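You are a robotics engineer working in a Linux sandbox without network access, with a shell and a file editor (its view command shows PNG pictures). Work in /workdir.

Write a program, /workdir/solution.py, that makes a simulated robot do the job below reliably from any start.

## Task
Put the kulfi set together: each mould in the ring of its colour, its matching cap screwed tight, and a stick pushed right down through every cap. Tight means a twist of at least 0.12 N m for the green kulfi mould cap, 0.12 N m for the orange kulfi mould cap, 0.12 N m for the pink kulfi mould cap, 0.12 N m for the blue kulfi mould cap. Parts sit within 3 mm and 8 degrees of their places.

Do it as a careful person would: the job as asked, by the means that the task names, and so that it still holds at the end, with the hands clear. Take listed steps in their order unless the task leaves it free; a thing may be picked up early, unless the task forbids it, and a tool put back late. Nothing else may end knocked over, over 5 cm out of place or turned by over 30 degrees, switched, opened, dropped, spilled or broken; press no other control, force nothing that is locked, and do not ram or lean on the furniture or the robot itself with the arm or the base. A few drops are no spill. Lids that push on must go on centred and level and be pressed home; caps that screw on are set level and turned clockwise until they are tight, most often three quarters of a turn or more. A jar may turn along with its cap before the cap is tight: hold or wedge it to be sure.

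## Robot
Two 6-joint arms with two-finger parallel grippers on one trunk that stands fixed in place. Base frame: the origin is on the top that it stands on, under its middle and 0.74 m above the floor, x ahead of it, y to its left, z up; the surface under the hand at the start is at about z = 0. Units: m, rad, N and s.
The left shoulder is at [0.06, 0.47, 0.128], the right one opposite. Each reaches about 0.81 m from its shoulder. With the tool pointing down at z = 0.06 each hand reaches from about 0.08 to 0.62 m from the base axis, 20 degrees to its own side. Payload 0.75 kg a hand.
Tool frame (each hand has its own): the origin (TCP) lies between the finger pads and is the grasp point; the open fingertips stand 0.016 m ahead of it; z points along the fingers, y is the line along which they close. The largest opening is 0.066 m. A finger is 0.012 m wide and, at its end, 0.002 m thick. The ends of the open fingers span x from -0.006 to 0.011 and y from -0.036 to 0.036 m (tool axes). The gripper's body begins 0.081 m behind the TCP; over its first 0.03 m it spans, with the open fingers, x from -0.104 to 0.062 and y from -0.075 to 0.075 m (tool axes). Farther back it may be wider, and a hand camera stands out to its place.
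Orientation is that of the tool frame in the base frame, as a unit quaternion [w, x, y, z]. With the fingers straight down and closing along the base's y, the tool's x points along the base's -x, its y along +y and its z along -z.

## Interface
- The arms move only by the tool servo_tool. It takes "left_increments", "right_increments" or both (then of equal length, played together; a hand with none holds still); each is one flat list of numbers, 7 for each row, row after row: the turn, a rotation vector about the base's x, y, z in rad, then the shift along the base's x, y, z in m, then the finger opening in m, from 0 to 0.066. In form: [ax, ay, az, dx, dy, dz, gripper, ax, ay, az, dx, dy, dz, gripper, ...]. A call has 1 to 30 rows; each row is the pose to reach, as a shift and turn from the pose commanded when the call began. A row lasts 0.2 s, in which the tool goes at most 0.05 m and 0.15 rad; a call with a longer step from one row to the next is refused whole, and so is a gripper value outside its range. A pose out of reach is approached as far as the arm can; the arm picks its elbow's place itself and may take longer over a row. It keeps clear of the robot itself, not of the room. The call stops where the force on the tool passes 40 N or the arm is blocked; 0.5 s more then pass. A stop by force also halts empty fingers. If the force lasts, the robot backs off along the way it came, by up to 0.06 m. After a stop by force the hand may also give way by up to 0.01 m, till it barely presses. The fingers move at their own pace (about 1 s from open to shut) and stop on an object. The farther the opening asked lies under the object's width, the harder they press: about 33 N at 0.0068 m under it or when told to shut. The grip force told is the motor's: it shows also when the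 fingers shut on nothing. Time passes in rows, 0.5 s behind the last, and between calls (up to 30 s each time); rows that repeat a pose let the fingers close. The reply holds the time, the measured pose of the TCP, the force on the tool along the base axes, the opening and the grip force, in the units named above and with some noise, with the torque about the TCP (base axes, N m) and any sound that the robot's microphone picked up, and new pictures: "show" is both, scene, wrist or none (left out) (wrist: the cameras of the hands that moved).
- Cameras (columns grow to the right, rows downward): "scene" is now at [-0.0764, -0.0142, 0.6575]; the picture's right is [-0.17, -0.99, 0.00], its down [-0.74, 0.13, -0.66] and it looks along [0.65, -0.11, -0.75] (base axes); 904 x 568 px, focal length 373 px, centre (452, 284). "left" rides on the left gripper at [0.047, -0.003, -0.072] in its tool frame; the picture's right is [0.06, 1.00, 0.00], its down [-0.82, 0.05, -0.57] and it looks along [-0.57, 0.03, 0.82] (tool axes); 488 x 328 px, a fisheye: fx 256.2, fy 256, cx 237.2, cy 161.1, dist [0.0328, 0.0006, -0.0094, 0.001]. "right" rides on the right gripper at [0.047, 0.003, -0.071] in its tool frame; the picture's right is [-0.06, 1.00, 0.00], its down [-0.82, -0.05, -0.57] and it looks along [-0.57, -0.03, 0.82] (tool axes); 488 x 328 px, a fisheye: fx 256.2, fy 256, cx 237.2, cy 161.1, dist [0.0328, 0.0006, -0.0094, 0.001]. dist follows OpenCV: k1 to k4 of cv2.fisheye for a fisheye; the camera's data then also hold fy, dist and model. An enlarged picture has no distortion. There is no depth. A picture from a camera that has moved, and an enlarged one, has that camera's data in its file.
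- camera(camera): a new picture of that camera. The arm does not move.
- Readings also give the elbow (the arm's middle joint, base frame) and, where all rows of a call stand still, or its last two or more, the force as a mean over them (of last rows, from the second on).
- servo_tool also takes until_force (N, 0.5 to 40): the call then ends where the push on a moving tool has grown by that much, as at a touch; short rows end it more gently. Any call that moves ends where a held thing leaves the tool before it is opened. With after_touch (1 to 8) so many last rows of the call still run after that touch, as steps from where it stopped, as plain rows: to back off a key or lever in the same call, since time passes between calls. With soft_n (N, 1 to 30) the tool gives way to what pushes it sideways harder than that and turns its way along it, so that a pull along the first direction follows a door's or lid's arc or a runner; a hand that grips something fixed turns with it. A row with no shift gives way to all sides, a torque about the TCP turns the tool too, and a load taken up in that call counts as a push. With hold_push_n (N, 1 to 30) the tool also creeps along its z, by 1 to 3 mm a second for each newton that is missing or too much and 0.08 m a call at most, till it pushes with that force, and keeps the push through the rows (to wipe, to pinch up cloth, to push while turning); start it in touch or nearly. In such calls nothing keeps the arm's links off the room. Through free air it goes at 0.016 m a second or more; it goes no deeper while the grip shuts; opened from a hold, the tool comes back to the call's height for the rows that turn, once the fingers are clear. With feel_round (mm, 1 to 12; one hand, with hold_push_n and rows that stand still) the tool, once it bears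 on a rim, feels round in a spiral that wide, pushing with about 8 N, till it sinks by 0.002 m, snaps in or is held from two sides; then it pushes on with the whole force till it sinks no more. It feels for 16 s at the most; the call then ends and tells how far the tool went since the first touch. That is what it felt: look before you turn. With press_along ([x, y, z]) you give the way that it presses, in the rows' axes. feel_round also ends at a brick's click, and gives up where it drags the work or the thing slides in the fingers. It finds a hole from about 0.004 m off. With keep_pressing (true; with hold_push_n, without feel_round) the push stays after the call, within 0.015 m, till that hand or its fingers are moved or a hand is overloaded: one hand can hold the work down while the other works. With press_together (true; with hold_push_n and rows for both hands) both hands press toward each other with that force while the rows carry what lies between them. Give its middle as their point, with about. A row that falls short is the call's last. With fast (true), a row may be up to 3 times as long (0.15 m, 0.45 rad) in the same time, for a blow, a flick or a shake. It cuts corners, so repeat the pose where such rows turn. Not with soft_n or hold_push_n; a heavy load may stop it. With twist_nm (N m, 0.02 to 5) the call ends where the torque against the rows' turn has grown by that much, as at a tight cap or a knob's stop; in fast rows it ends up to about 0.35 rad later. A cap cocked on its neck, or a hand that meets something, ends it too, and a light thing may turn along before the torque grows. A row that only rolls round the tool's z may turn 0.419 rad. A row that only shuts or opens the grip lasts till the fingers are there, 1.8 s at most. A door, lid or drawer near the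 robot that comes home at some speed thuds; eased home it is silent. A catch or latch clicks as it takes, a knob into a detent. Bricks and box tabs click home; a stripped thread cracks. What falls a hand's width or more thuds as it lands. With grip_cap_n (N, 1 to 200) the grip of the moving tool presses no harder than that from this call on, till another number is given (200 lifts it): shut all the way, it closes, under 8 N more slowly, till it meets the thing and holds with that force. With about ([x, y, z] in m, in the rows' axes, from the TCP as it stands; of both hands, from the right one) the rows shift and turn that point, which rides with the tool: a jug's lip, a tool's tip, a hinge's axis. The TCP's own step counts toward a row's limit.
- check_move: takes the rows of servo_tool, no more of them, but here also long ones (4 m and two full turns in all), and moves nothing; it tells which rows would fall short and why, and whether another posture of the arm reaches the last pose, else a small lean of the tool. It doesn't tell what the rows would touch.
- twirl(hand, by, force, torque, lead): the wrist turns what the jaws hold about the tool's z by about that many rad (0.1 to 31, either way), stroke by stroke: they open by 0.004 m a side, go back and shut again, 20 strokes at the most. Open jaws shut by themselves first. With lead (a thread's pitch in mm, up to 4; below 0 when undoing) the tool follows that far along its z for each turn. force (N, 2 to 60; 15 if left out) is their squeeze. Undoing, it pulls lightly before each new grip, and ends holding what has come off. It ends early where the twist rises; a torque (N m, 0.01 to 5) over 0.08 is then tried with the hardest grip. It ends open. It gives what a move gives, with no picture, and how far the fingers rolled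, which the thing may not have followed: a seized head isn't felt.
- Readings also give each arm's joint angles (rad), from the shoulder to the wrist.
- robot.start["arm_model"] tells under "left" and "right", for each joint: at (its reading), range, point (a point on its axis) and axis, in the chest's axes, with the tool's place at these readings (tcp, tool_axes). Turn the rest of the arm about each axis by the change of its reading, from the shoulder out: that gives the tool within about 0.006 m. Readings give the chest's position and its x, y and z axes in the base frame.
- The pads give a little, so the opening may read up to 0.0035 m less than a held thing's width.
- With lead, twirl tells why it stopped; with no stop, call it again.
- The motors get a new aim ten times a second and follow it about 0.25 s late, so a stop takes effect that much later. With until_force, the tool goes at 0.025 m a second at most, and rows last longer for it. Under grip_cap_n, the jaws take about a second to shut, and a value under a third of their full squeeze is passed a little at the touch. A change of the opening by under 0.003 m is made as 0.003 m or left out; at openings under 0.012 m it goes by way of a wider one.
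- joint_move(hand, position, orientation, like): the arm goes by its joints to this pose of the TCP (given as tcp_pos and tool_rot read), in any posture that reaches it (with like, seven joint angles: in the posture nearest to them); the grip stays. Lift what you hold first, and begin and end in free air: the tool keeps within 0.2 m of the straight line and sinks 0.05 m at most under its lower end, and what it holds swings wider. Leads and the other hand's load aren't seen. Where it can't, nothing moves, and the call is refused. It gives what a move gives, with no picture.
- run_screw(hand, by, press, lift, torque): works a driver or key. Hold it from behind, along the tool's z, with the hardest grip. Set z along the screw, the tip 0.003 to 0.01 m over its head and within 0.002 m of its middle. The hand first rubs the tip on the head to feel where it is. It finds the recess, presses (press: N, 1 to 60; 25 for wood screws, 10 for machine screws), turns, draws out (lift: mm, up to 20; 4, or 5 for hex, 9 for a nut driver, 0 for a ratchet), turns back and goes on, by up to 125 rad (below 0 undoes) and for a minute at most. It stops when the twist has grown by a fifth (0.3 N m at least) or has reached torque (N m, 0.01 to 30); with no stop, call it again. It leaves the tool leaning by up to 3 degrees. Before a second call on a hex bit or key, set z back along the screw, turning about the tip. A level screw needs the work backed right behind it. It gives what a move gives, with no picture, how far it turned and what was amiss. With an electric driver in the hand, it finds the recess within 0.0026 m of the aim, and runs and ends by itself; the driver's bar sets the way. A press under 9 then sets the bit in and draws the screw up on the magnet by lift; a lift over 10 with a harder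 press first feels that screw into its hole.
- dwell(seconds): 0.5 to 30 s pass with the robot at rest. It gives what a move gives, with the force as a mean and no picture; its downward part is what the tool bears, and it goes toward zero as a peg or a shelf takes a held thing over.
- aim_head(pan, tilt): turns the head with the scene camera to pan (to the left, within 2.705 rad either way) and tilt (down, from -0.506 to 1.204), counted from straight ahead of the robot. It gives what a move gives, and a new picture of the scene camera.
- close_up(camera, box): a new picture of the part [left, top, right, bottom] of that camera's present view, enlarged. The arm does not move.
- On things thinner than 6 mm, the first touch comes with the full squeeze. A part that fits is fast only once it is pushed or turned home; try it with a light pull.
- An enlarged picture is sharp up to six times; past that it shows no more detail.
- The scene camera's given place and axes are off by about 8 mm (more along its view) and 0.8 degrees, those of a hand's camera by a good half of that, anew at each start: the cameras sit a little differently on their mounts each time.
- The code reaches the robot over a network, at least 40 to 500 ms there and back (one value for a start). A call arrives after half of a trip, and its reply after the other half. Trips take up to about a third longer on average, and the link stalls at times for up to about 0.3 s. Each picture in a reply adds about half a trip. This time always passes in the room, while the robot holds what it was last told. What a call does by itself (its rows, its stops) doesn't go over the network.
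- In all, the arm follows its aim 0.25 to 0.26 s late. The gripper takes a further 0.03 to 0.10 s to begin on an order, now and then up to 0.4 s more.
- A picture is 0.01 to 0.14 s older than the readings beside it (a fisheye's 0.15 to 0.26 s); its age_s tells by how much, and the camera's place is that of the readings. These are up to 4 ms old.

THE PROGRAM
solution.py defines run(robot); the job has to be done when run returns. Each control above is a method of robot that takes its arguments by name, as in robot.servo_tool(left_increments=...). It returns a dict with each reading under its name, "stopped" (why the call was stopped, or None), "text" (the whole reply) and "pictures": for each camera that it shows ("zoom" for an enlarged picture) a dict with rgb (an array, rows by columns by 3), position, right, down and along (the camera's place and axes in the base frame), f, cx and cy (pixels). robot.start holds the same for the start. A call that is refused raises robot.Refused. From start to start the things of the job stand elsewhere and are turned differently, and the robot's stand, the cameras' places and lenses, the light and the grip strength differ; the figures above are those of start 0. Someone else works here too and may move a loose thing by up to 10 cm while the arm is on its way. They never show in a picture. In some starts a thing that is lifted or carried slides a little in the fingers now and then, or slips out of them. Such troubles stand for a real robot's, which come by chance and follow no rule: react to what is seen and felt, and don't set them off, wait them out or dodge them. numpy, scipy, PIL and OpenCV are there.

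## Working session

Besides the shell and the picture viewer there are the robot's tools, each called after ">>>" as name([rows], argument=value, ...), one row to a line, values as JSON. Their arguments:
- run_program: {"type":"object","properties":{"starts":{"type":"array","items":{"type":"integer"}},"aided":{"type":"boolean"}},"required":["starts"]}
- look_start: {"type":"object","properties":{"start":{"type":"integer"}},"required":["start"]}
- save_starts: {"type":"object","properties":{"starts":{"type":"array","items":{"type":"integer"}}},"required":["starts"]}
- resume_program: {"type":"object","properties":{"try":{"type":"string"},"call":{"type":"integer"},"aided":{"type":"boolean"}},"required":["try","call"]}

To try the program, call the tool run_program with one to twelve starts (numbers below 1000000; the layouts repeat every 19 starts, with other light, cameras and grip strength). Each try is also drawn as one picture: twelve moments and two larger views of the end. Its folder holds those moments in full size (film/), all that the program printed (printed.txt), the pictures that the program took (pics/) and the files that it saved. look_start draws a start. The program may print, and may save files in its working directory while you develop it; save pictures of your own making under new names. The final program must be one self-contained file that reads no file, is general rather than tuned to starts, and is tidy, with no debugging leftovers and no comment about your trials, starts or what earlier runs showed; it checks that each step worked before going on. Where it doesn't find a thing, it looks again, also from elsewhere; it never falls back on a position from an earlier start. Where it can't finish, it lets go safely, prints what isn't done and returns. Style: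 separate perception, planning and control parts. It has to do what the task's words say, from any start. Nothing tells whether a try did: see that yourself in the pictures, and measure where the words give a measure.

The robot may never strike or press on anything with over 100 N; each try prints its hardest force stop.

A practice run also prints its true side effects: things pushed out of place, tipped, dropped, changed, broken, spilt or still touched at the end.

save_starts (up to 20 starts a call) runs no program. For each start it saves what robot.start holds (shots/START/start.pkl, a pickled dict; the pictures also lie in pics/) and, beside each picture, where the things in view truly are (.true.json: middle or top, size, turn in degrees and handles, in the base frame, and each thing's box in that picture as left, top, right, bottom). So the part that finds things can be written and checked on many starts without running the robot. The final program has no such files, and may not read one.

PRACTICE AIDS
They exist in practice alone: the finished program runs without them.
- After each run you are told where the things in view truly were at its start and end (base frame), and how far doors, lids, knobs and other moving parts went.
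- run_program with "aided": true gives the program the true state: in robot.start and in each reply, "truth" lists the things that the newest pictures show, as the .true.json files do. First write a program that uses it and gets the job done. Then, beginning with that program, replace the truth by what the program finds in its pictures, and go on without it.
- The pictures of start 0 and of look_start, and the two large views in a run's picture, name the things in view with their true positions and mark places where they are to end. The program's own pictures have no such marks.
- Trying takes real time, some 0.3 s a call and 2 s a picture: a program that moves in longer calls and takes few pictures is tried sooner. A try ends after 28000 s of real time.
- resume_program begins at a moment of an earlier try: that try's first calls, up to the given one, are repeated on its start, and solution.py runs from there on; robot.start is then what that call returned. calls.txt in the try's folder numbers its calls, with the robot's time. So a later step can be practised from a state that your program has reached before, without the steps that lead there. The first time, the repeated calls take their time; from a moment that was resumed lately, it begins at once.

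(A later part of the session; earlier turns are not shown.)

>>> look_start(start=1)

```text
time_s: 0.0
left_tcp_pos: [0.3248, 0.3465, 0.2978]
left_tool_rot: [-0.009, 0.001, 1.0, 0.003]
left_force: [0.7, -0.8, 0.5]
left_wrist_torque: [-0.01, 0.01, 0.02]
left_finger_gap: 0.066
left_finger_force: 0.0
left_joint angles: [0.436, -0.187, 0.0, 1.545, 0.002, 1.803, 0.435]
left_elbow: [0.0631, 0.4691, 0.4341]
right_tcp_pos: [0.287, -0.0027, 0.2266]
right_tool_rot: [-0.005, -0.005, 1.0, -0.01]
right_force: [0.9, 1.5, 1.2]
right_wrist_torque: [-0.06, 0.01, 0.0]
right_finger_gap: 0.066
right_finger_force: 0.1
right_joint angles: [1.119, 0.761, 0.0, 0.391, 0.002, 2.012, 1.107]
right_elbow: [0.169, -0.245, 0.3039]
chest position: [0.0001, 0.0, 0.1278]
chest axes: [[1.0, -0.0002, 0.0], [0.0002, 1.0, 0.0], [0.0, 0.0, 1.0]]
head pan, tilt: [0.234, 1.185]
pictures: runs/002_start1/pics/000_scene.png, runs/002_start1/pics/000_right.png, runs/002_start1/pics/000_left.png
```

View /workdir/runs/002_start1/pics/000_scene.png

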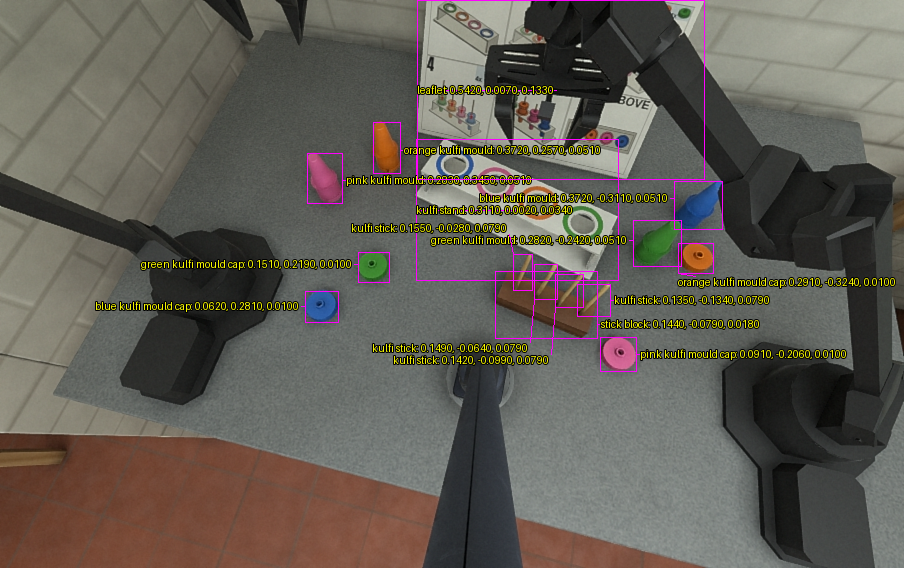

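```bash
cd /workdir; mkdir -p v; python3 - <<'E'
from PIL import Image
ims=[Image.open(f'shots/{s}/pics/000_scene.png') for s in range(19)]
for k in range(0,19,4):
    W=Image.new('RGB',(904*2,568*2))
    for i,im in enumerate(ims[k:k+4]):
        W.paste(im,((i%2)*904,(i//2)*568))
    W.save(f'v/m{k}.png')
E
```

```text
(no output)
```

View /workdir/v/m4.png

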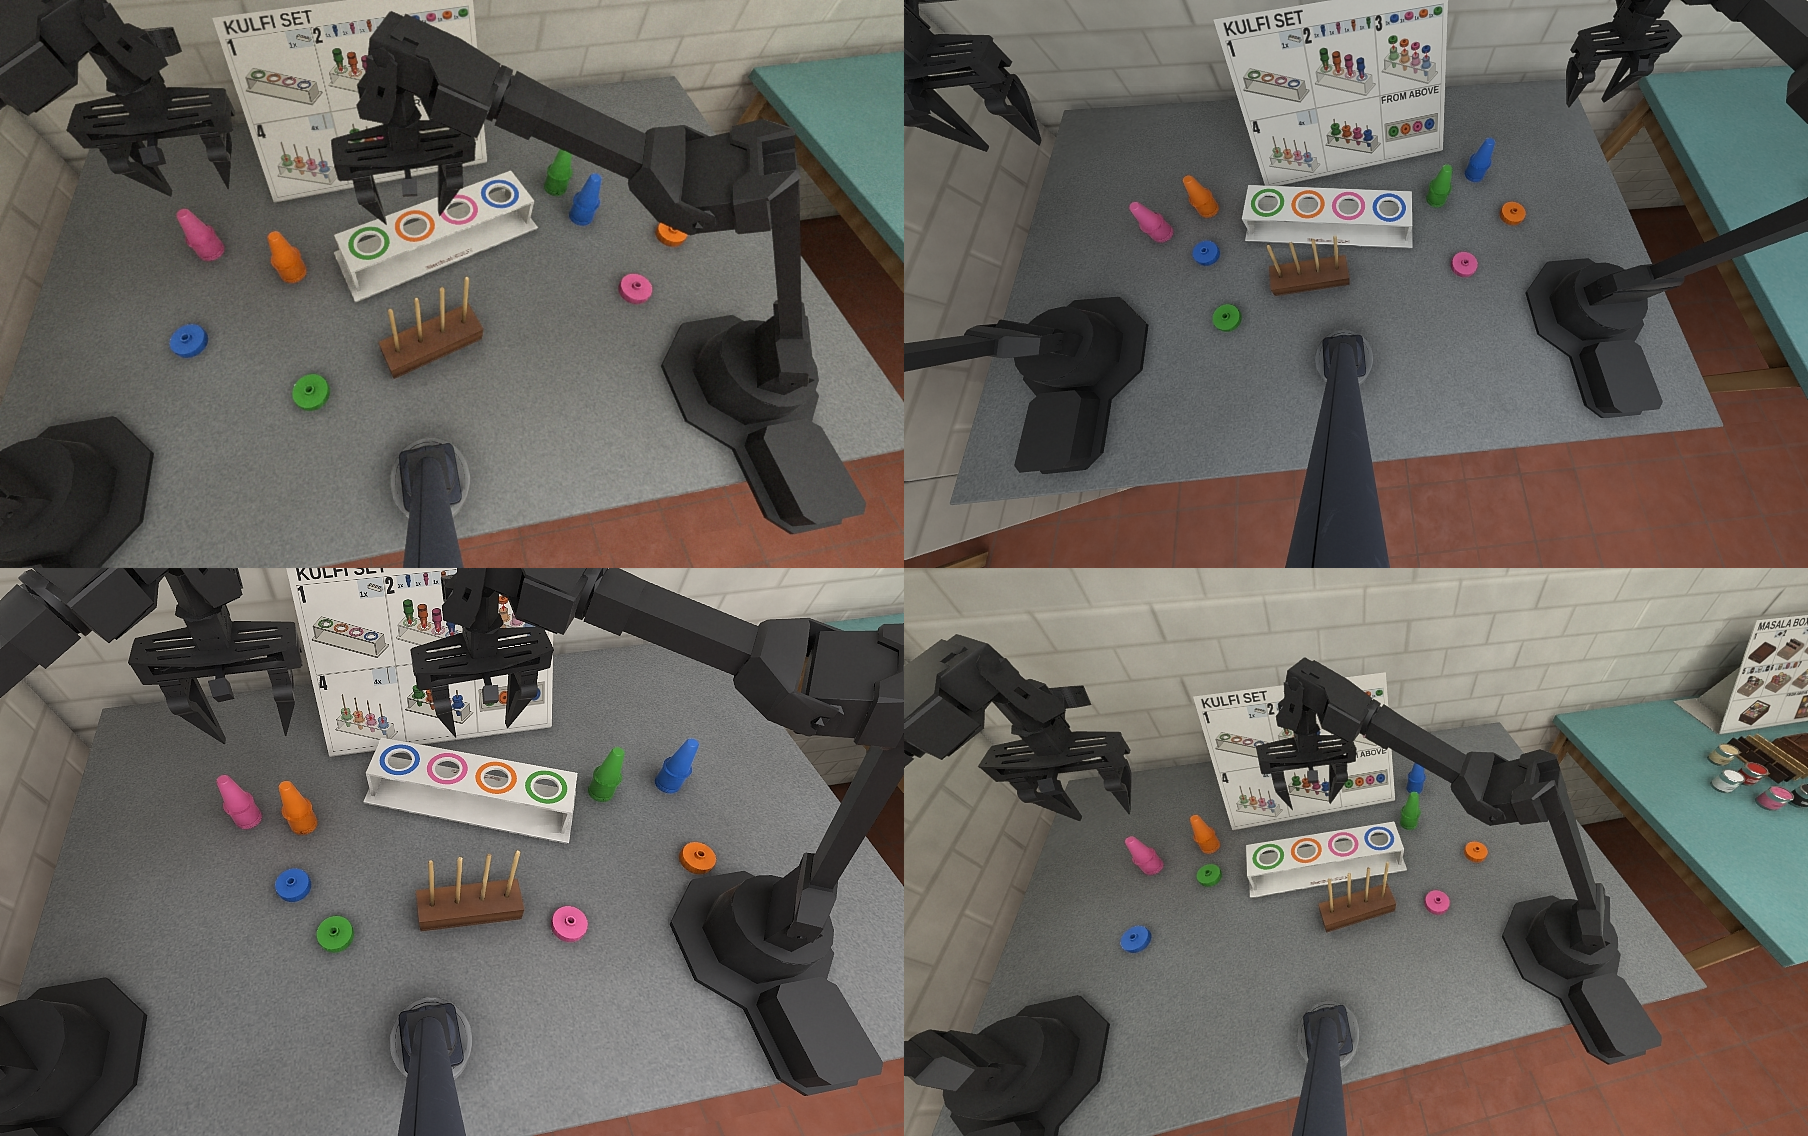

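```bash
cd /workdir; cat > solution.py <<'E'
import numpy as np, pickle
def run(robot):
    s=robot.start
    T=s['truth']
    print(type(T)); print(T)
    things = T if isinstance(T,list) else T.get('things',T)
    import json
    sc=s['pictures']['scene']
    def proj(p):
        d=np.array(p)-sc['position']
        z=d@sc['along']
        return sc['cx']+sc['f']*(d@sc['right'])/z, sc['cy']+sc['f']*(d@sc['down'])/z
    for t in things:
        if t['name']=='kulfi stick': continue
        u,v=proj(t['centre'])
        w={'leaflet':150,'kulfi stand':110,'stick block':75}.get(t['name'],40)
        r=robot.close_up(camera='scene',box=[int(u-w),int(v-w*0.75),int(u+w),int(v+w*0.75)])
        print(t['name'],r['text'])
        print({k:(v if k!='rgb' else v.shape) for k,v in r['pictures']['zoom'].items()})
        print(r.keys())
E
```

```text
(no output)
```

>>> run_program(starts=[5], aided=true)

```text
start 5: the program ran to its end; ended at 3 s after 9 calls; force stops 0; side effects: none; picture: runs/003_start5/film.png
truly, at the start (base frame, m): kulfi stand middle [0.296, 0.008, 0.034], turned -98.0 degrees; green kulfi mould middle [0.337, -0.23, 0.051], turned -69.0 degrees; kulfi stick middle [0.168, 0.107, 0.079], turned -86.0 degrees; orange kulfi mould middle [0.355, 0.271, 0.051], turned -89.0 degrees; kulfi stick middle [0.171, 0.072, 0.079], turned -86.0 degrees; pink kulfi mould middle [0.302, 0.364, 0.051], turned -88.0 degrees; kulfi stick middle [0.173, 0.036, 0.079], turned -86.0 degrees; blue kulfi mould middle [0.396, -0.329, 0.051], turned -85.0 degrees; kulfi stick middle [0.176, 0.0, 0.079], turned -86.0 degrees; green kulfi mould cap middle [0.101, 0.217, 0.01], turned -108.0 degrees; orange kulfi mould cap middle [0.282, -0.386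, 0.01], turned -142.0 degrees; pink kulfi mould cap middle [0.172, -0.257, 0.01], turned 9.0 degrees; blue kulfi mould cap middle [0.243, 0.266, 0.01], turned 8.0 degrees
truly, at the end (base frame, m): kulfi stand middle [0.296, 0.008, 0.034], turned -98.0 degrees; green kulfi mould middle [0.337, -0.23, 0.051], turned -69.0 degrees; kulfi stick middle [0.168, 0.107, 0.079], turned -86.0 degrees; orange kulfi mould middle [0.355, 0.271, 0.051], turned -89.0 degrees; kulfi stick middle [0.171, 0.072, 0.079], turned -86.0 degrees; pink kulfi mould middle [0.302, 0.364, 0.051], turned -88.0 degrees; kulfi stick middle [0.173, 0.036, 0.079], turned -86.0 degrees; blue kulfi mould middle [0.396, -0.329, 0.051], turned -85.0 degrees; kulfi stick middle [0.176, 0.0, 0.079], turned -86.0 degrees; green kulfi mould cap middle [0.101, 0.217, 0.01], turned -108.0 degrees; orange kulfi mould cap middle [0.282, -0.386, 0.01], turned -142.0 degrees; pink kulfi mould cap middle [0.172, -0.257, 0.01], turned 9.0 degrees; blue kulfi mould cap middle [0.243, 0.266, 0.01], turned 8.0 degrees
tion': array([-0.1005, -0.0057,  0.6324]), 'right': array([-0.0955, -0.9954,  0.    ]), 'down': array([-0.9278,  0.089 , -0.3624]), 'along': array([ 0.3607, -0.0346, -0.932 ]), 'f': 3239.3, 'cx': 2411.6, 'cy': 908.8, 'age_s': 0.034, 'rgb': (568, 904, 3)}
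dict_keys(['stopped', 'text', '9.47 times; it has an f, cx and cy of its own', 'truth', 'pictures'])
blue kulfi mould 9.47 times; it has an f, cx and cy of its own
{'position': array([-0.1005, -0.0057,  0.6324]), 'right': array([-0.0955, -0.9954,  0.    ]), 'down': array([-0.9278,  0.089 , -0.3624]), 'along': array([ 0.3607, -0.0346, -0.932 ]), 'f': 3239.3, 'cx': -759.7, 'cy': 1524.1, 'age_s': 0.021, 'rgb': (568, 904, 3)}
dict_keys(['stopped', 'text', '9.47 times; it has an f, cx and cy of its own', 'truth', 'pictures'])
green kulfi mould cap 9.47 times; it has an f, cx and cy of its own
{'position': array([-0.1005, -0.0057,  0.6324]), 'right': array([-0.0955, -0.9954,  0.    ]), 'down': array([-0.9278,  0.089 , -0.3624]), 'along': array([ 0.3607, -0.0346, -0.932 ]), 'f': 3239.3, 'cx': 1663.7, 'cy': 0.0, 'age_s': 0.03, 'rgb': (568, 904, 3)}
dict_keys(['stopped', 'text', '9.47 times; it has an f, cx and cy of its own', 'truth', 'pictures'])
orange kulfi mould cap 9.47 times; it has an f, cx and cy of its own
{'position': array([-0.1005, -0.0057,  0.6324]), 'right': array([-0.0955, -0.9954,  0.    ]), 'down': array([-0.9278,  0.089 , -0.3624]), 'along': array([ 0.3607, -0.0346, -0.932 ]), 'f': 3239.3, 'cx': -1062.7, 'cy': 1012.9, 'age_s': 0.027, 'rgb': (568, 904, 3)}
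dict_keys(['stopped', 'text', '9.47 times; it has an f, cx and cy of its own', 'truth', 'pictures'])
pink kulfi mould cap 9.47 times; it has an f, cx and cy of its own
{'position': array([-0.1005, -0.0057,  0.6324]), 'right': array([-0.0955, -0.9954,  0.    ]), 'down': array([-0.9278,  0.089 , -0.3624]), 'along': array([ 0.3607, -0.0346, -0.932 ]), 'f': 3239.3, 'cx': -598.8, 'cy': 520.7, 'age_s': 0.047, 'rgb': (568, 904, 3)}
dict_keys(['stopped', 'text', '9.47 times; it has an f, cx and cy of its own', 'truth', 'pictures'])
blue kulfi mould cap 9.47 times; it has an f, cx and cy of its own
{'position': array([-0.1005, -0.0057,  0.6324]), 'right': array([-0.0955, -0.9954,  0.    ]), 'down': array([-0.9278,  0.089 , -0.3624]), 'along': array([ 0.3607, -0.0346, -0.932 ]), 'f': 3239.3, 'cx': 1872.0, 'cy': 605.9, 'age_s': 0.043, 'rgb': (568, 904, 3)}
dict_keys(['stopped', 'text', '9.47 times; it has an f, cx and cy of its own', 'truth', 'pictures'])
```

```bash
cd /workdir; ls -R runs/003_start5 | head -80; head -c 1500 runs/003_start5/printed.txt; cat runs/003_start5/calls.txt
```

```text
runs/003_start5:
calls.txt
film
film.png
pics
printed.txt
solution.py

runs/003_start5/film:
00_0s.png
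01_0s.png
02_0s.png
03_0s.png
04_0s.png
05_0s.png
06_3s.png
07_3s.png
08_3s.png
09_3s.png
10_3s.png
11_3s.png

runs/003_start5/pics:
000_left.json
000_left.png
000_right.json
000_right.png
000_scene.json
000_scene.png
001_zoom.json
001_zoom.png
002_zoom.json
002_zoom.png
003_zoom.json
003_zoom.png
004_zoom.json
004_zoom.png
005_zoom.json
005_zoom.png
006_zoom.json
006_zoom.png
007_zoom.json
007_zoom.png
008_zoom.json
008_zoom.png
009_zoom.json
009_zoom.png
<class 'list'>
[{'name': 'kulfi stand', 'centre': [0.296, 0.008, 0.034], 'size': [0.35, 0.11, 0.068], 'yaw': -98.0, 'tilt': 0, 'foot_top_z': [0.0, 0.068]}, {'name': 'green kulfi mould', 'centre': [0.337, -0.23, 0.051], 'size': [0.047, 0.045, 0.102], 'yaw': -69.0, 'tilt': 180, 'foot_top_z': [0.0, 0.102]}, {'name': 'kulfi stick', 'centre': [0.168, 0.107, 0.079], 'size': [0.006, 0.006, 0.145], 'yaw': -86.0, 'tilt': 2, 'foot_top_z': [0.006, 0.151]}, {'name': 'orange kulfi mould', 'centre': [0.355, 0.271, 0.051], 'size': [0.047, 0.045, 0.102], 'yaw': -89.0, 'tilt': 180, 'foot_top_z': [0.0, 0.102]}, {'name': 'kulfi stick', 'centre': [0.171, 0.072, 0.079], 'size': [0.006, 0.006, 0.145], 'yaw': -86.0, 'tilt': 2, 'foot_top_z': [0.006, 0.151]}, {'name': 'pink kulfi mould', 'centre': [0.302, 0.364, 0.051], 'size': [0.047, 0.045, 0.102], 'yaw': -88.0, 'tilt': 180, 'foot_top_z': [0.0, 0.102]}, {'name': 'kulfi stick', 'centre': [0.173, 0.036, 0.079], 'size': [0.006, 0.006, 0.145], 'yaw': -86.0, 'tilt': 2, 'foot_top_z': [0.006, 0.151]}, {'name': 'blue kulfi mould', 'centre': [0.396, -0.329, 0.051], 'size': [0.047, 0.045, 0.102], 'yaw': -85.0, 'tilt': 180, 'foot_top_z': [0.0, 0.102]}, {'name': 'kulfi stick', 'centre': [0.176, 0.0, 0.079], 'size': [0.006, 0.006, 0.145], 'yaw': -86.0, 'tilt': 2, 'foot_top_z': [0.006, 0.151]}, {'name': 'green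 kulfi mould cap', 'centre': [0.101, 0.217, 0.01], 'size': [0.052, 0.052, 0.02], 'yaw': -108.0, 'tilt': 0, 'foot_top_z': [0.0, 0.02]}, {'name': 'orange kul1 0.2 s close_up
2 0.5 s close_up
3 0.8 s close_up
4 1.1 s close_up
5 1.4 s close_up
6 1.7 s close_up
7 2.1 s close_up
8 2.4 s close_up
9 2.7 s close_up
```

View /workdir/runs/003_start5/film.png

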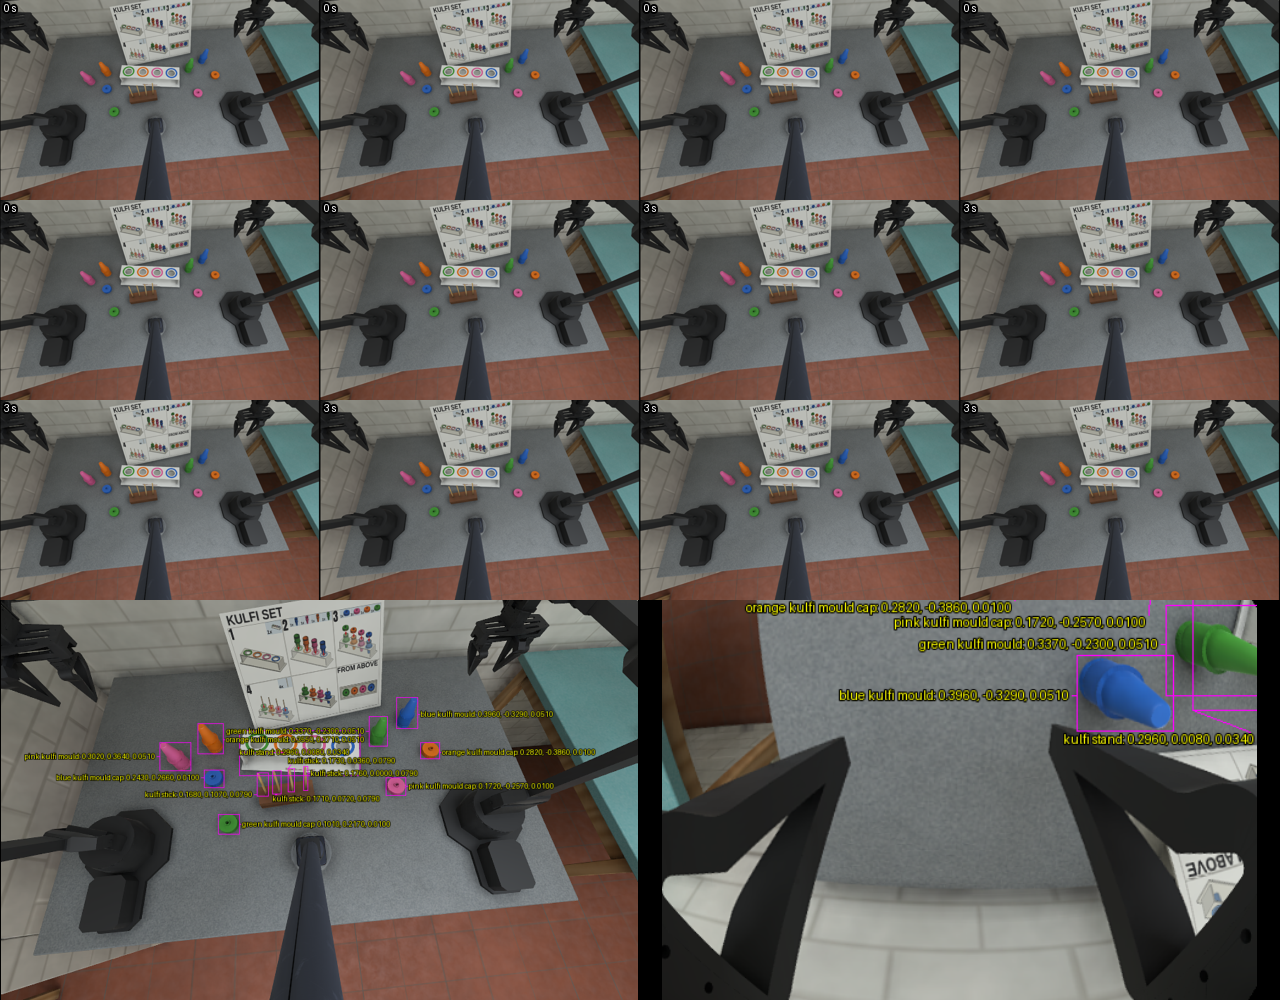

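```bash
cd /workdir; cat > mont.py <<'E'
import sys
from PIL import Image, ImageDraw
def mont(files,out,cols=2,scale=1.0):
    ims=[Image.open(f).convert('RGB') for f in files]
    w=max(i.width for i in ims); h=max(i.height for i in ims)
    rows=(len(ims)+cols-1)//cols
    W=Image.new('RGB',(w*cols,h*rows))
    for i,im in enumerate(ims):
        ImageDraw.Draw(im).text((3,3),files[i].split('/')[-1],fill=(255,255,0))
        W.paste(im,((i%cols)*w,(i//cols)*h))
    if scale!=1: W=W.resize((int(W.width*scale),int(W.height*scale)),Image.LANCZOS)
    W.save(out)
if __name__=='__main__':
    mont(sys.argv[4:],sys.argv[1],int(sys.argv[2]),float(sys.argv[3]))
E
python3 mont.py v/a.png 2 1 runs/003_start5/pics/00{1,2,3,4,6,8}_zoom.png
```

```text
(no output)
```

View /workdir/v/a.png

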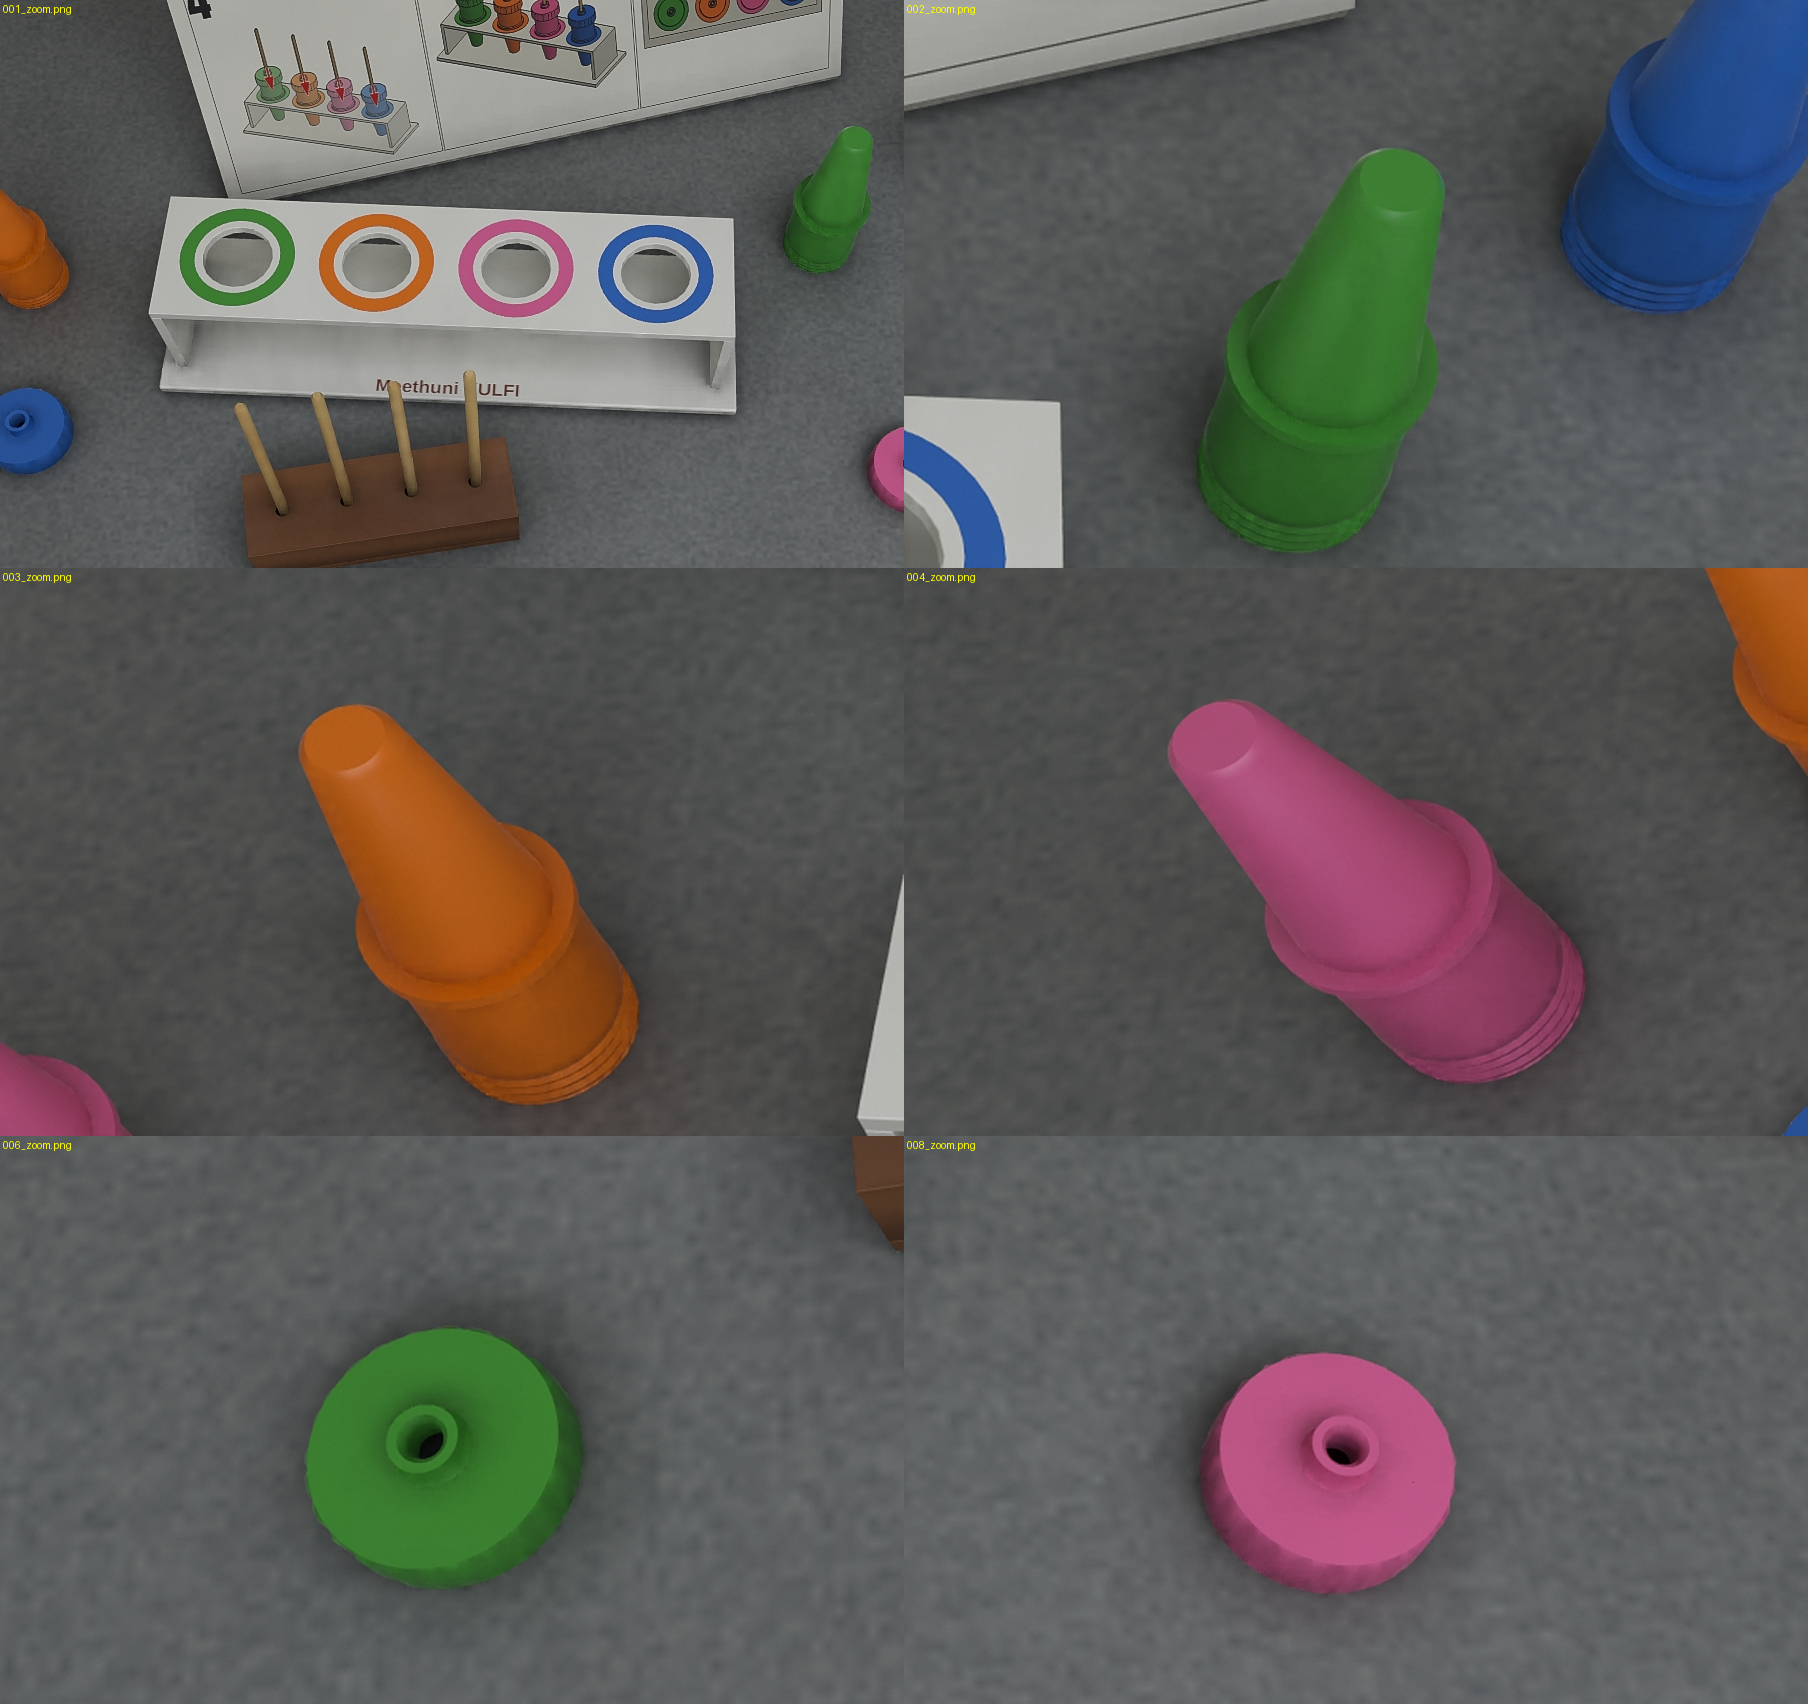

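```bash
cd /workdir; mkdir -p dev; cat > dev/lib0.py <<'E'
import numpy as np, pickle, math
from scipy.spatial.transform import Rotation as Rot
def q2R(q): return Rot.from_quat([q[1],q[2],q[3],q[0]]).as_matrix()
def rv(R): return Rot.from_matrix(R).as_rotvec()
def Rv(v): return Rot.from_rotvec(v).as_matrix()
DOWN=np.diag([-1.,1,-1])
def tool(yaw=0,lean=0,roll=0):
    "fingers lean outward along heading yaw; roll about tool z"
    return Rv([0,0,yaw])@Rv([0,-lean,0])@DOWN@Rv([0,0,roll])
LOG=[]
class Bot:
    def __init__(s,robot):
        s.r=robot; s.last=robot.start; s.cmd={}; s.grip={}
        for h in('left','right'):
            s.cmd[h]=s.pose(h); s.grip[h]=s.last[h+'_finger_gap'] if s.last[h+'_finger_gap']<0.064 else 0.066
    def pose(s,h): return np.array(s.last[h+'_tcp_pos']),q2R(s.last[h+'_tool_rot'])
    def call(s,name,**k):
        r=getattr(s.r,name)(**k)
        if 'left_tcp_pos' in r: s.last=r
        LOG.append((name,{a:b for a,b in k.items()},{a:b for a,b in r.items() if a!='pictures'},{c:{a:b for a,b in p.items() if a!='rgb'} for c,p in r.get('pictures',{}).items()},dict(s.cmd)))
        return r
    def go(s,h,p,R=None,g=None,step=0.03,astep=0.12,hold=1,**k):
        p=np.array(p,float)
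        if R is None: R=s.cmd[h][1]
        if g is not None: s.grip[h]=g
        p0,R0=s.cmd[h]; w=rv(R@R0.T); d=p-p0
        n=max(1,int(np.ceil(max(np.linalg.norm(d)/step,np.linalg.norm(w)/astep))))
        fr=list(np.arange(1,n+1)/n)+[1.]*hold; f0=0
        while fr:
            ch,fr=fr[:30],fr[30:]
            rows=[]
            for f in ch: rows+=[*(w*(f-f0)),*(d*(f-f0)),s.grip[h]]
            f0=ch[-1]
            s.cmd[h]=(p0+d*f0,Rv(w*f0)@R0)
            r=s.call('servo_tool',**{h+'_increments':[float(x) for x in rows]},**k)
            if r['stopped']:
                print('STOP',r['stopped']); s.cmd[h]=s.pose(h); break
        return r
    def show(s,h,tag=''):
        p,R=s.pose(h); pc,Rc=s.cmd[h]
        print(tag,h,'t',s.last['time_s'],'p',p.round(4),'err mm',((p-pc)*1e3).round(1),'rot deg',np.degrees(rv(R@Rc.T)).round(2),'F',s.last[h+'_force'],'T',s.last[h+'_wrist_torque'],'gap',s.last[h+'_finger_gap'],s.last[h+'_finger_force'],'q',s.last[h+'_joint angles'])
def save(): pickle.dump(LOG,open('log.pkl','wb'))
E
cat > dev/e1.py <<'E'
def run(robot):
    b=Bot(robot)
    b.call('close_up',camera='scene',box=[300,0,560,190])
    b.call('aim_head',pan=0.0,tilt=0.95)
    h='right'
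    r=b.go(h,[0.39,-0.40,0.22],tool(0)); print(r['text']); print(r.keys())
    poses=[([0.30,-0.1,0.22],tool(0)),([0.28,-0.05,0.2],tool(0)),([0.28,0.0,0.2],tool(0)),([0.28,0.0,0.2],tool(0,0,1.0)),([0.28,0.0,0.2],tool(0,0,-1.0)),([0.30,0.0,0.2],tool(1.0,0.5)),([0.30,0.05,0.2],tool(1.0,0.8)),([0.30,-0.05,0.2],tool(1.0,0.8)),([0.30,-0.1,0.2],tool(1.0,0.0)),([0.30,-0.05,0.18],tool(0.0,0.0))]
    for p,R in poses:
        b.go(h,p,R,hold=2,show='both'); b.show(h)
    # small steps
    p0,R0=b.cmd[h]
    for ax in range(3):
        for d in [1,2,3,4,5,4,3,2,1,0,-1,-2,0]:
            p=p0.copy(); p[ax]+=d*1e-3
            b.go(h,p,R0); 
            pm,_=b.pose(h); print(ax,d,((pm-p0)*1e3).round(1),b.last[h+'_force'])
    b.call('dwell',seconds=3); b.show(h)
    for g in [0.04,0.02,0.0]:
        b.go(h,p0,R0,g=g,hold=4,show='wrist'); b.show(h)
    save()
E
cat dev/lib0.py dev/e1.py > solution.py
```

```text
(no output)
```

>>> run_program(starts=[5], aided=true)

```text
start 5: the program ran to its end; ended at 84 s after 56 calls; force stops 0; side effects: none; picture: runs/004_start5/film.png
truly, at the start (base frame, m): kulfi stand middle [0.296, 0.008, 0.034], turned -98.0 degrees; green kulfi mould middle [0.337, -0.23, 0.051], turned -69.0 degrees; kulfi stick middle [0.168, 0.107, 0.079], turned -86.0 degrees; orange kulfi mould middle [0.355, 0.271, 0.051], turned -89.0 degrees; kulfi stick middle [0.171, 0.072, 0.079], turned -86.0 degrees; pink kulfi mould middle [0.302, 0.364, 0.051], turned -88.0 degrees; kulfi stick middle [0.173, 0.036, 0.079], turned -86.0 degrees; blue kulfi mould middle [0.396, -0.329, 0.051], turned -85.0 degrees; kulfi stick middle [0.176, 0.0, 0.079], turned -86.0 degrees; green kulfi mould cap middle [0.101, 0.217, 0.01],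 turned -108.0 degrees; orange kulfi mould cap middle [0.282, -0.386, 0.01], turned -142.0 degrees; pink kulfi mould cap middle [0.172, -0.257, 0.01], turned 9.0 degrees; blue kulfi mould cap middle [0.243, 0.266, 0.01], turned 8.0 degrees
truly, at the end (base frame, m): kulfi stand middle [0.296, 0.008, 0.034], turned -98.0 degrees; green kulfi mould middle [0.337, -0.23, 0.051], turned -69.0 degrees; kulfi stick middle [0.168, 0.107, 0.079], turned -86.0 degrees; orange kulfi mould middle [0.355, 0.271, 0.051], turned -89.0 degrees; kulfi stick middle [0.171, 0.072, 0.079], turned -86.0 degrees; pink kulfi mould middle [0.302, 0.364, 0.051], turned -88.0 degrees; kulfi stick middle [0.173, 0.036, 0.079], turned -86.0 degrees; blue kulfi mould middle [0.396, -0.329, 0.051], turned -85.0 degrees; kulfi stick middle [0.176, 0.0, 0.079], turned -86.0 degrees; green kulfi mould cap middle [0.101, 0.217, 0.01], turned -108.0 degrees; orange kulfi mould cap middle [0.282, -0.386, 0.01], turned -142.0 degrees; pink kulfi mould cap middle [0.172, -0.257, 0.01], turned 9.0 degrees; blue kulfi mould cap middle [0.243, 0.266, 0.01], turned 8.0 degrees; stick block middle [0.17, 0.055, 0.018], turned -86.0 degrees; leaflet middle [0.527, -0.045, 0.133], turned -80.0 degrees
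 p [ 0.3015 -0.0531  0.1768] err mm [ 1.5 -3.1 -3.2] rot deg [-1.26 -0.34  0.11] F [-3.9, -7.4, -2.7] T [0.03, -0.04, 0.04] gap 0.0659 0.2 q [1.052, 0.456, 0.0, 1.098, -0.016, 1.607, 1.051]
0 1 [ 1.6 -2.9 -3. ] [-4.2, -6.7, -2.4]
0 2 [ 2.2 -1.5 -3.2] [-3.3, -6.9, -2.9]
0 3 [ 2.2 -1.3 -3.1] [-3.0, -6.9, -2.7]
0 4 [ 2.4 -1.6 -2.4] [-3.4, -5.7, -1.9]
0 5 [ 2.8 -1.1 -2.7] [-3.9, -6.2, -2.7]
0 4 [ 2.8 -1.1 -2.9] [-2.5, -2.6, 0.0]
0 3 [ 3.1 -0.7 -2.9] [1.2, -0.8, 0.6]
0 2 [ 3.2 -0.6 -3. ] [1.3, 0.3, 2.0]
0 1 [ 3.3 -0.4 -3.3] [1.2, 2.2, 2.0]
0 0 [ 3.3 -0.3 -3.5] [3.3, 3.6, 2.0]
0 -1 [ 2.7 -0.5 -4.4] [1.8, 3.9, 2.4]
0 -2 [ 2.3 -0.5 -4.8] [2.9, 4.6, 2.0]
0 0 [ 2.2 -0.5 -4.9] [1.5, 2.8, 0.4]
1 1 [ 2.  -0.8 -4.9] [0.1, -3.4, -0.5]
1 2 [ 1.8 -1.  -4.8] [-2.2, -4.1, -1.0]
1 3 [ 1.7 -0.5 -3.2] [-4.3, -6.3, -2.3]
1 4 [ 2.5  0.5 -3.6] [-3.0, -7.8, -1.7]
1 5 [ 2.   1.4 -3. ] [-4.7, -7.9, -2.9]
1 4 [ 2.3  1.9 -3.2] [-0.3, -1.0, 0.5]
1 3 [ 2.5  2.  -3.2] [0.1, 1.3, 1.1]
1 2 [ 2.4  2.  -3.3] [0.8, 1.8, 1.0]
1 1 [ 2.   1.8 -4.9] [3.1, 4.4, 2.3]
1 0 [ 1.4  0.8 -9.5] [4.2, 6.9, 1.5]
1 -1 [  1.5   0.3 -11. ] [4.3, 7.2, 1.5]
1 -2 [  0.8  -0.7 -10.5] [4.8, 7.3, 1.0]
1 0 [  0.8  -0.8 -10.4] [1.5, 0.6, -0.7]
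2 1 [ 0.6 -1.4 -9.5] [-1.9, -3.3, -2.8]
2 2 [ 0.5 -1.6 -9.2] [-2.0, -2.7, -2.3]
2 3 [ 0.3 -1.8 -8.6] [-1.0, -1.9, -2.5]
2 4 [ 0.2 -2.  -8.1] [-0.5, -2.9, -2.9]
2 5 [ 0.3 -1.5 -4.8] [-2.1, -2.3, -1.0]
2 4 [ 0.4 -1.3 -4.6] [0.6, -0.1, -0.6]
2 3 [ 1.  -1.  -4.3] [-0.6, 1.1, 0.4]
2 2 [ 1.3  0.  -4.5] [3.1, 4.9, 2.1]
2 1 [ 1.5  0.4 -4.6] [2.8, 5.8, 1.7]
2 0 [ 1.6  0.8 -4.6] [1.9, 4.4, 2.1]
2 -1 [ 1.5  0.5 -7. ] [2.8, 5.5, 2.2]
2 -2 [ 1.3  0.3 -8. ] [3.9, 4.2, 2.4]
2 0 [ 1.1 -0.4 -7.8] [0.4, 0.8, 0.5]
 right t 77.4 p [ 0.301  -0.0505  0.1725] err mm [ 1.  -0.5 -7.5] rot deg [-1.38 -0.34 -0.  ] F [0.5, 0.6, -0.6] T [0.08, -0.03, 0.01] gap 0.0659 0.1 q [1.056, 0.464, 0.0, 1.098, -0.016, 1.599, 1.054]
 right t 79.5 p [ 0.3005 -0.0512  0.1726] err mm [ 0.5 -1.2 -7.4] rot deg [-1.6  -0.23 -0.  ] F [-1.8, -1.1, -1.4] T [0.03, 0.04, 0.0] gap 0.04 0.1 q [1.056, 0.464, 0.0, 1.096, -0.016, 1.604, 1.054]
 right t 81.7 p [ 0.3003 -0.0514  0.173 ] err mm [ 0.3 -1.4 -7. ] rot deg [-1.72 -0.11 -0.  ] F [-2.6, -4.0, -2.5] T [0.01, 0.06, 0.01] gap 0.02 0.1 q [1.056, 0.464, 0.0, 1.094, -0.016, 1.606, 1.054]
 right t 84.0 p [ 0.3013 -0.0497  0.1731] err mm [ 1.3  0.3 -6.9] rot deg [-1.15 -0.46 -0.  ] F [2.0, 5.0, 1.0] T [-0.07, -0.02, 0.01] gap 0.0 22.8 q [1.056, 0.464, 0.0, 1.094, -0.016, 1.597, 1.054]
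```

```bash
cd /workdir; head -42 runs/004_start5/printed.txt | cut -c1-260; ls runs/004_start5 runs/004_start5/pics | grep -v json | tr '\n' ' '; python3 mont.py v/a.png 4 1 runs/004_start5/pics/0{0[4-9],1*}_right.png
```

```text
time_s: 3.3
left_tcp_pos: [0.2796, 0.409, 0.3006]
left_tool_rot: [-0.008, 0.0, 1.0, 0.002]
left_force: [0.0, 0.6, 1.0]
left_wrist_torque: [-0.04, 0.04, -0.02]
left_finger_gap: 0.0659
left_finger_force: 0.1
left_joint angles: [0.272, -0.393, 0.0, 1.721, -0.002, 1.831, 0.272]
left_elbow: [0.0022, 0.4859, 0.428]
right_tcp_pos: [0.3892, -0.4011, 0.2134]
right_tool_rot: [-0.007, 0.0, 1.0, -0.003]
right_force: [-0.6, -1.1, -3.1]
right_wrist_torque: [0.04, -0.02, 0.04]
right_finger_gap: 0.0659
right_finger_force: 0.0
right_joint angles: [0.208, -0.065, 0.0, 1.696, -0.002, 1.525, 0.206]
right_elbow: [0.099, -0.4619, 0.431]
right joints allow a turn about the tool's z of: [2.793, -3.142]
chest position: [0.0, -0.0001, 0.128]
chest axes: [[1.0, 0.0, 0.0], [0.0, 1.0, 0.0], [0.0, 0.0, 1.0]]
head pan, tilt: [-0.002, 0.949]
dict_keys(['stopped', 'text', 'time_s', 'left_tcp_pos', 'left_tool_rot', 'left_force', 'left_wrist_torque', 'left_finger_gap', 'left_finger_force', 'left_joint angles', 'left_elbow', 'right_tcp_pos', 'right_tool_rot', 'right_force', 'right_wrist_torque', 'righ
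 right t 6.6 p [ 0.3008 -0.1017  0.2169] err mm [ 0.8 -1.7 -3.1] rot deg [-0.92 -0.46 -0.  ] F [-3.8, -5.6, -2.7] T [0.02, 0.01, 0.08] gap 0.0659 0.0 q [0.998, 0.29, 0.0, 1.22, -0.014, 1.642, 0.997]
 right t 8.3 p [ 0.2805 -0.052   0.1974] err mm [ 0.5 -2.  -2.6] rot deg [-1.03 -0.46  0.23] F [-3.9, -6.0, -2.4] T [0.09, -0.01, 0.05] gap 0.0659 0.0 q [1.093, 0.415, 0.0, 1.094, -0.014, 1.646, 1.087]
 right t 10.1 p [ 0.2811 -0.0017  0.1961] err mm [ 1.1 -1.7 -3.9] rot deg [-1.15 -0.46  0.23] F [-3.9, -9.8, -4.3] T [0.1, 0.02, 0.05] gap 0.0659 0.1 q [1.136, 0.644, 0.0, 0.714, -0.016, 1.798, 1.127]
 right t 13.2 p [ 0.2818 -0.0012  0.1961] err mm [ 1.8 -1.2 -3.9] rot deg [-2.36 -0.02  0.17] F [-4.5, -9.4, -4.4] T [0.06, -0.04, 0.03] gap 0.0659 0.2 q [1.136, 0.679, 0.0, 0.651, -0.017, 1.848, 2.126]
 right t 17.9 p [0.2797 0.0022 0.1871] err mm [ -0.3   2.2 -12.9] rot deg [-1.14  0.42 -0.07] F [0.2, 3.3, -0.1] T [0.02, -0.06, -0.04] gap 0.0659 0.1 q [1.136, 0.658, 0.0, 0.717, 0.0, 1.787, 0.134]
 right t 20.3 p [0.2985 0.0023 0.1886] err mm [ -1.5   2.3 -11.4] rot deg [-1.11  0.7   0.42] F [3.7, 6.5, 1.1] T [-0.08, 0.06, 0.04] gap 0.0659 0.1 q [1.124, 0.279, 0.0, 1.405, -0.065, 0.986, 0.138]
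 right t 22.2 p [0.3029 0.0494 0.1979] err mm [ 2.9 -0.6 -2.1] rot deg [ 0.07 -0.13 -0.19] F [1.0, 1.3, 3.2] T [-0.09, 0.04, -0.08] gap 0.0659 0.1 q [1.18, 0.274, 0.0, 1.513, -0.244, 0.574, 0.332]
 right t 24.3 p [ 0.3005 -0.048   0.1914] err mm [ 0.5  2.  -8.6] rot deg [-0.65  0.47  0.01] F [2.4, 4.6, 0.4] T [-0.06, 0.01, -0.07] gap 0.0659 0.2 q [1.073, 0.002, 0.0, 1.894, -0.115, 0.463, 0.154]
 right t 27.1 p [ 0.2977 -0.1011  0.1981] err mm [-2.3 -1.1 -1.9] rot deg [-0.21  0.15  0.35] F [-3.3, -4.2, -1.4] T [0.02, -0.05, -0.01] gap 0.0659 0.2 q [0.998, 0.278, 0.0, 1.302, 0.0, 1.566, -0.009]
 right t 30.2 p [ 0.3015 -0.0531  0.1768] err mm [ 1.5 -3.1 -3.2] rot deg [-1.26 -0.34  0.11] F [-3.9, -7.4, -2.7] T [0.03, -0.04, 0.04] gap 0.0659 0.2 q [1.052, 0.456, 0.0, 1.098, -0.016, 1.607, 1.051]
0 1 [ 1.6 -2.9 -3. ] [-4.2, -6.7, -2.4]
0 2 [ 2.2 -1.5 -3.2] [-3.3, -6.9, -2.9]
0 3 [ 2.2 -1.3 -3.1] [-3.0, -6.9, -2.7]
0 4 [ 2.4 -1.6 -2.4] [-3.4, -5.7, -1.9]
0 5 [ 2.8 -1.1 -2.7] [-3.9, -6.2, -2.7]
0 4 [ 2.8 -1.1 -2.9] [-2.5, -2.6, 0.0]
0 3 [ 3.1 -0.7 -2.9] [1.2, -0.8, 0.6]
0 2 [ 3.2 -0.6 -3. ] [1.3, 0.3, 2.0]
0 1 [ 3.3 -0.4 -3.3] [1.2, 2.2, 2.0]
0 0 [ 3.3 -0.3 -3.5] [3.3, 3.6, 2.0]
runs/004_start5: calls.txt film film.png log.pkl pics printed.txt solution.py  runs/004_start5/pics: 000_left.png 000_right.png 000_scene.png 001_zoom.png 002_scene.png 004_right.png 004_scene.png 005_right.png 005_scene.png 006_right.png 006_scene.png 007_right.png 007_scene.png 008_right.png 008_scene.png 009_right.png 009_scene.png 010_right.png 010_scene.png 011_right.png 011_scene.png 012_right.png 012_scene.png 013_right.png 013_scene.png 062_right.png 063_right.png 064_right.png 
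```

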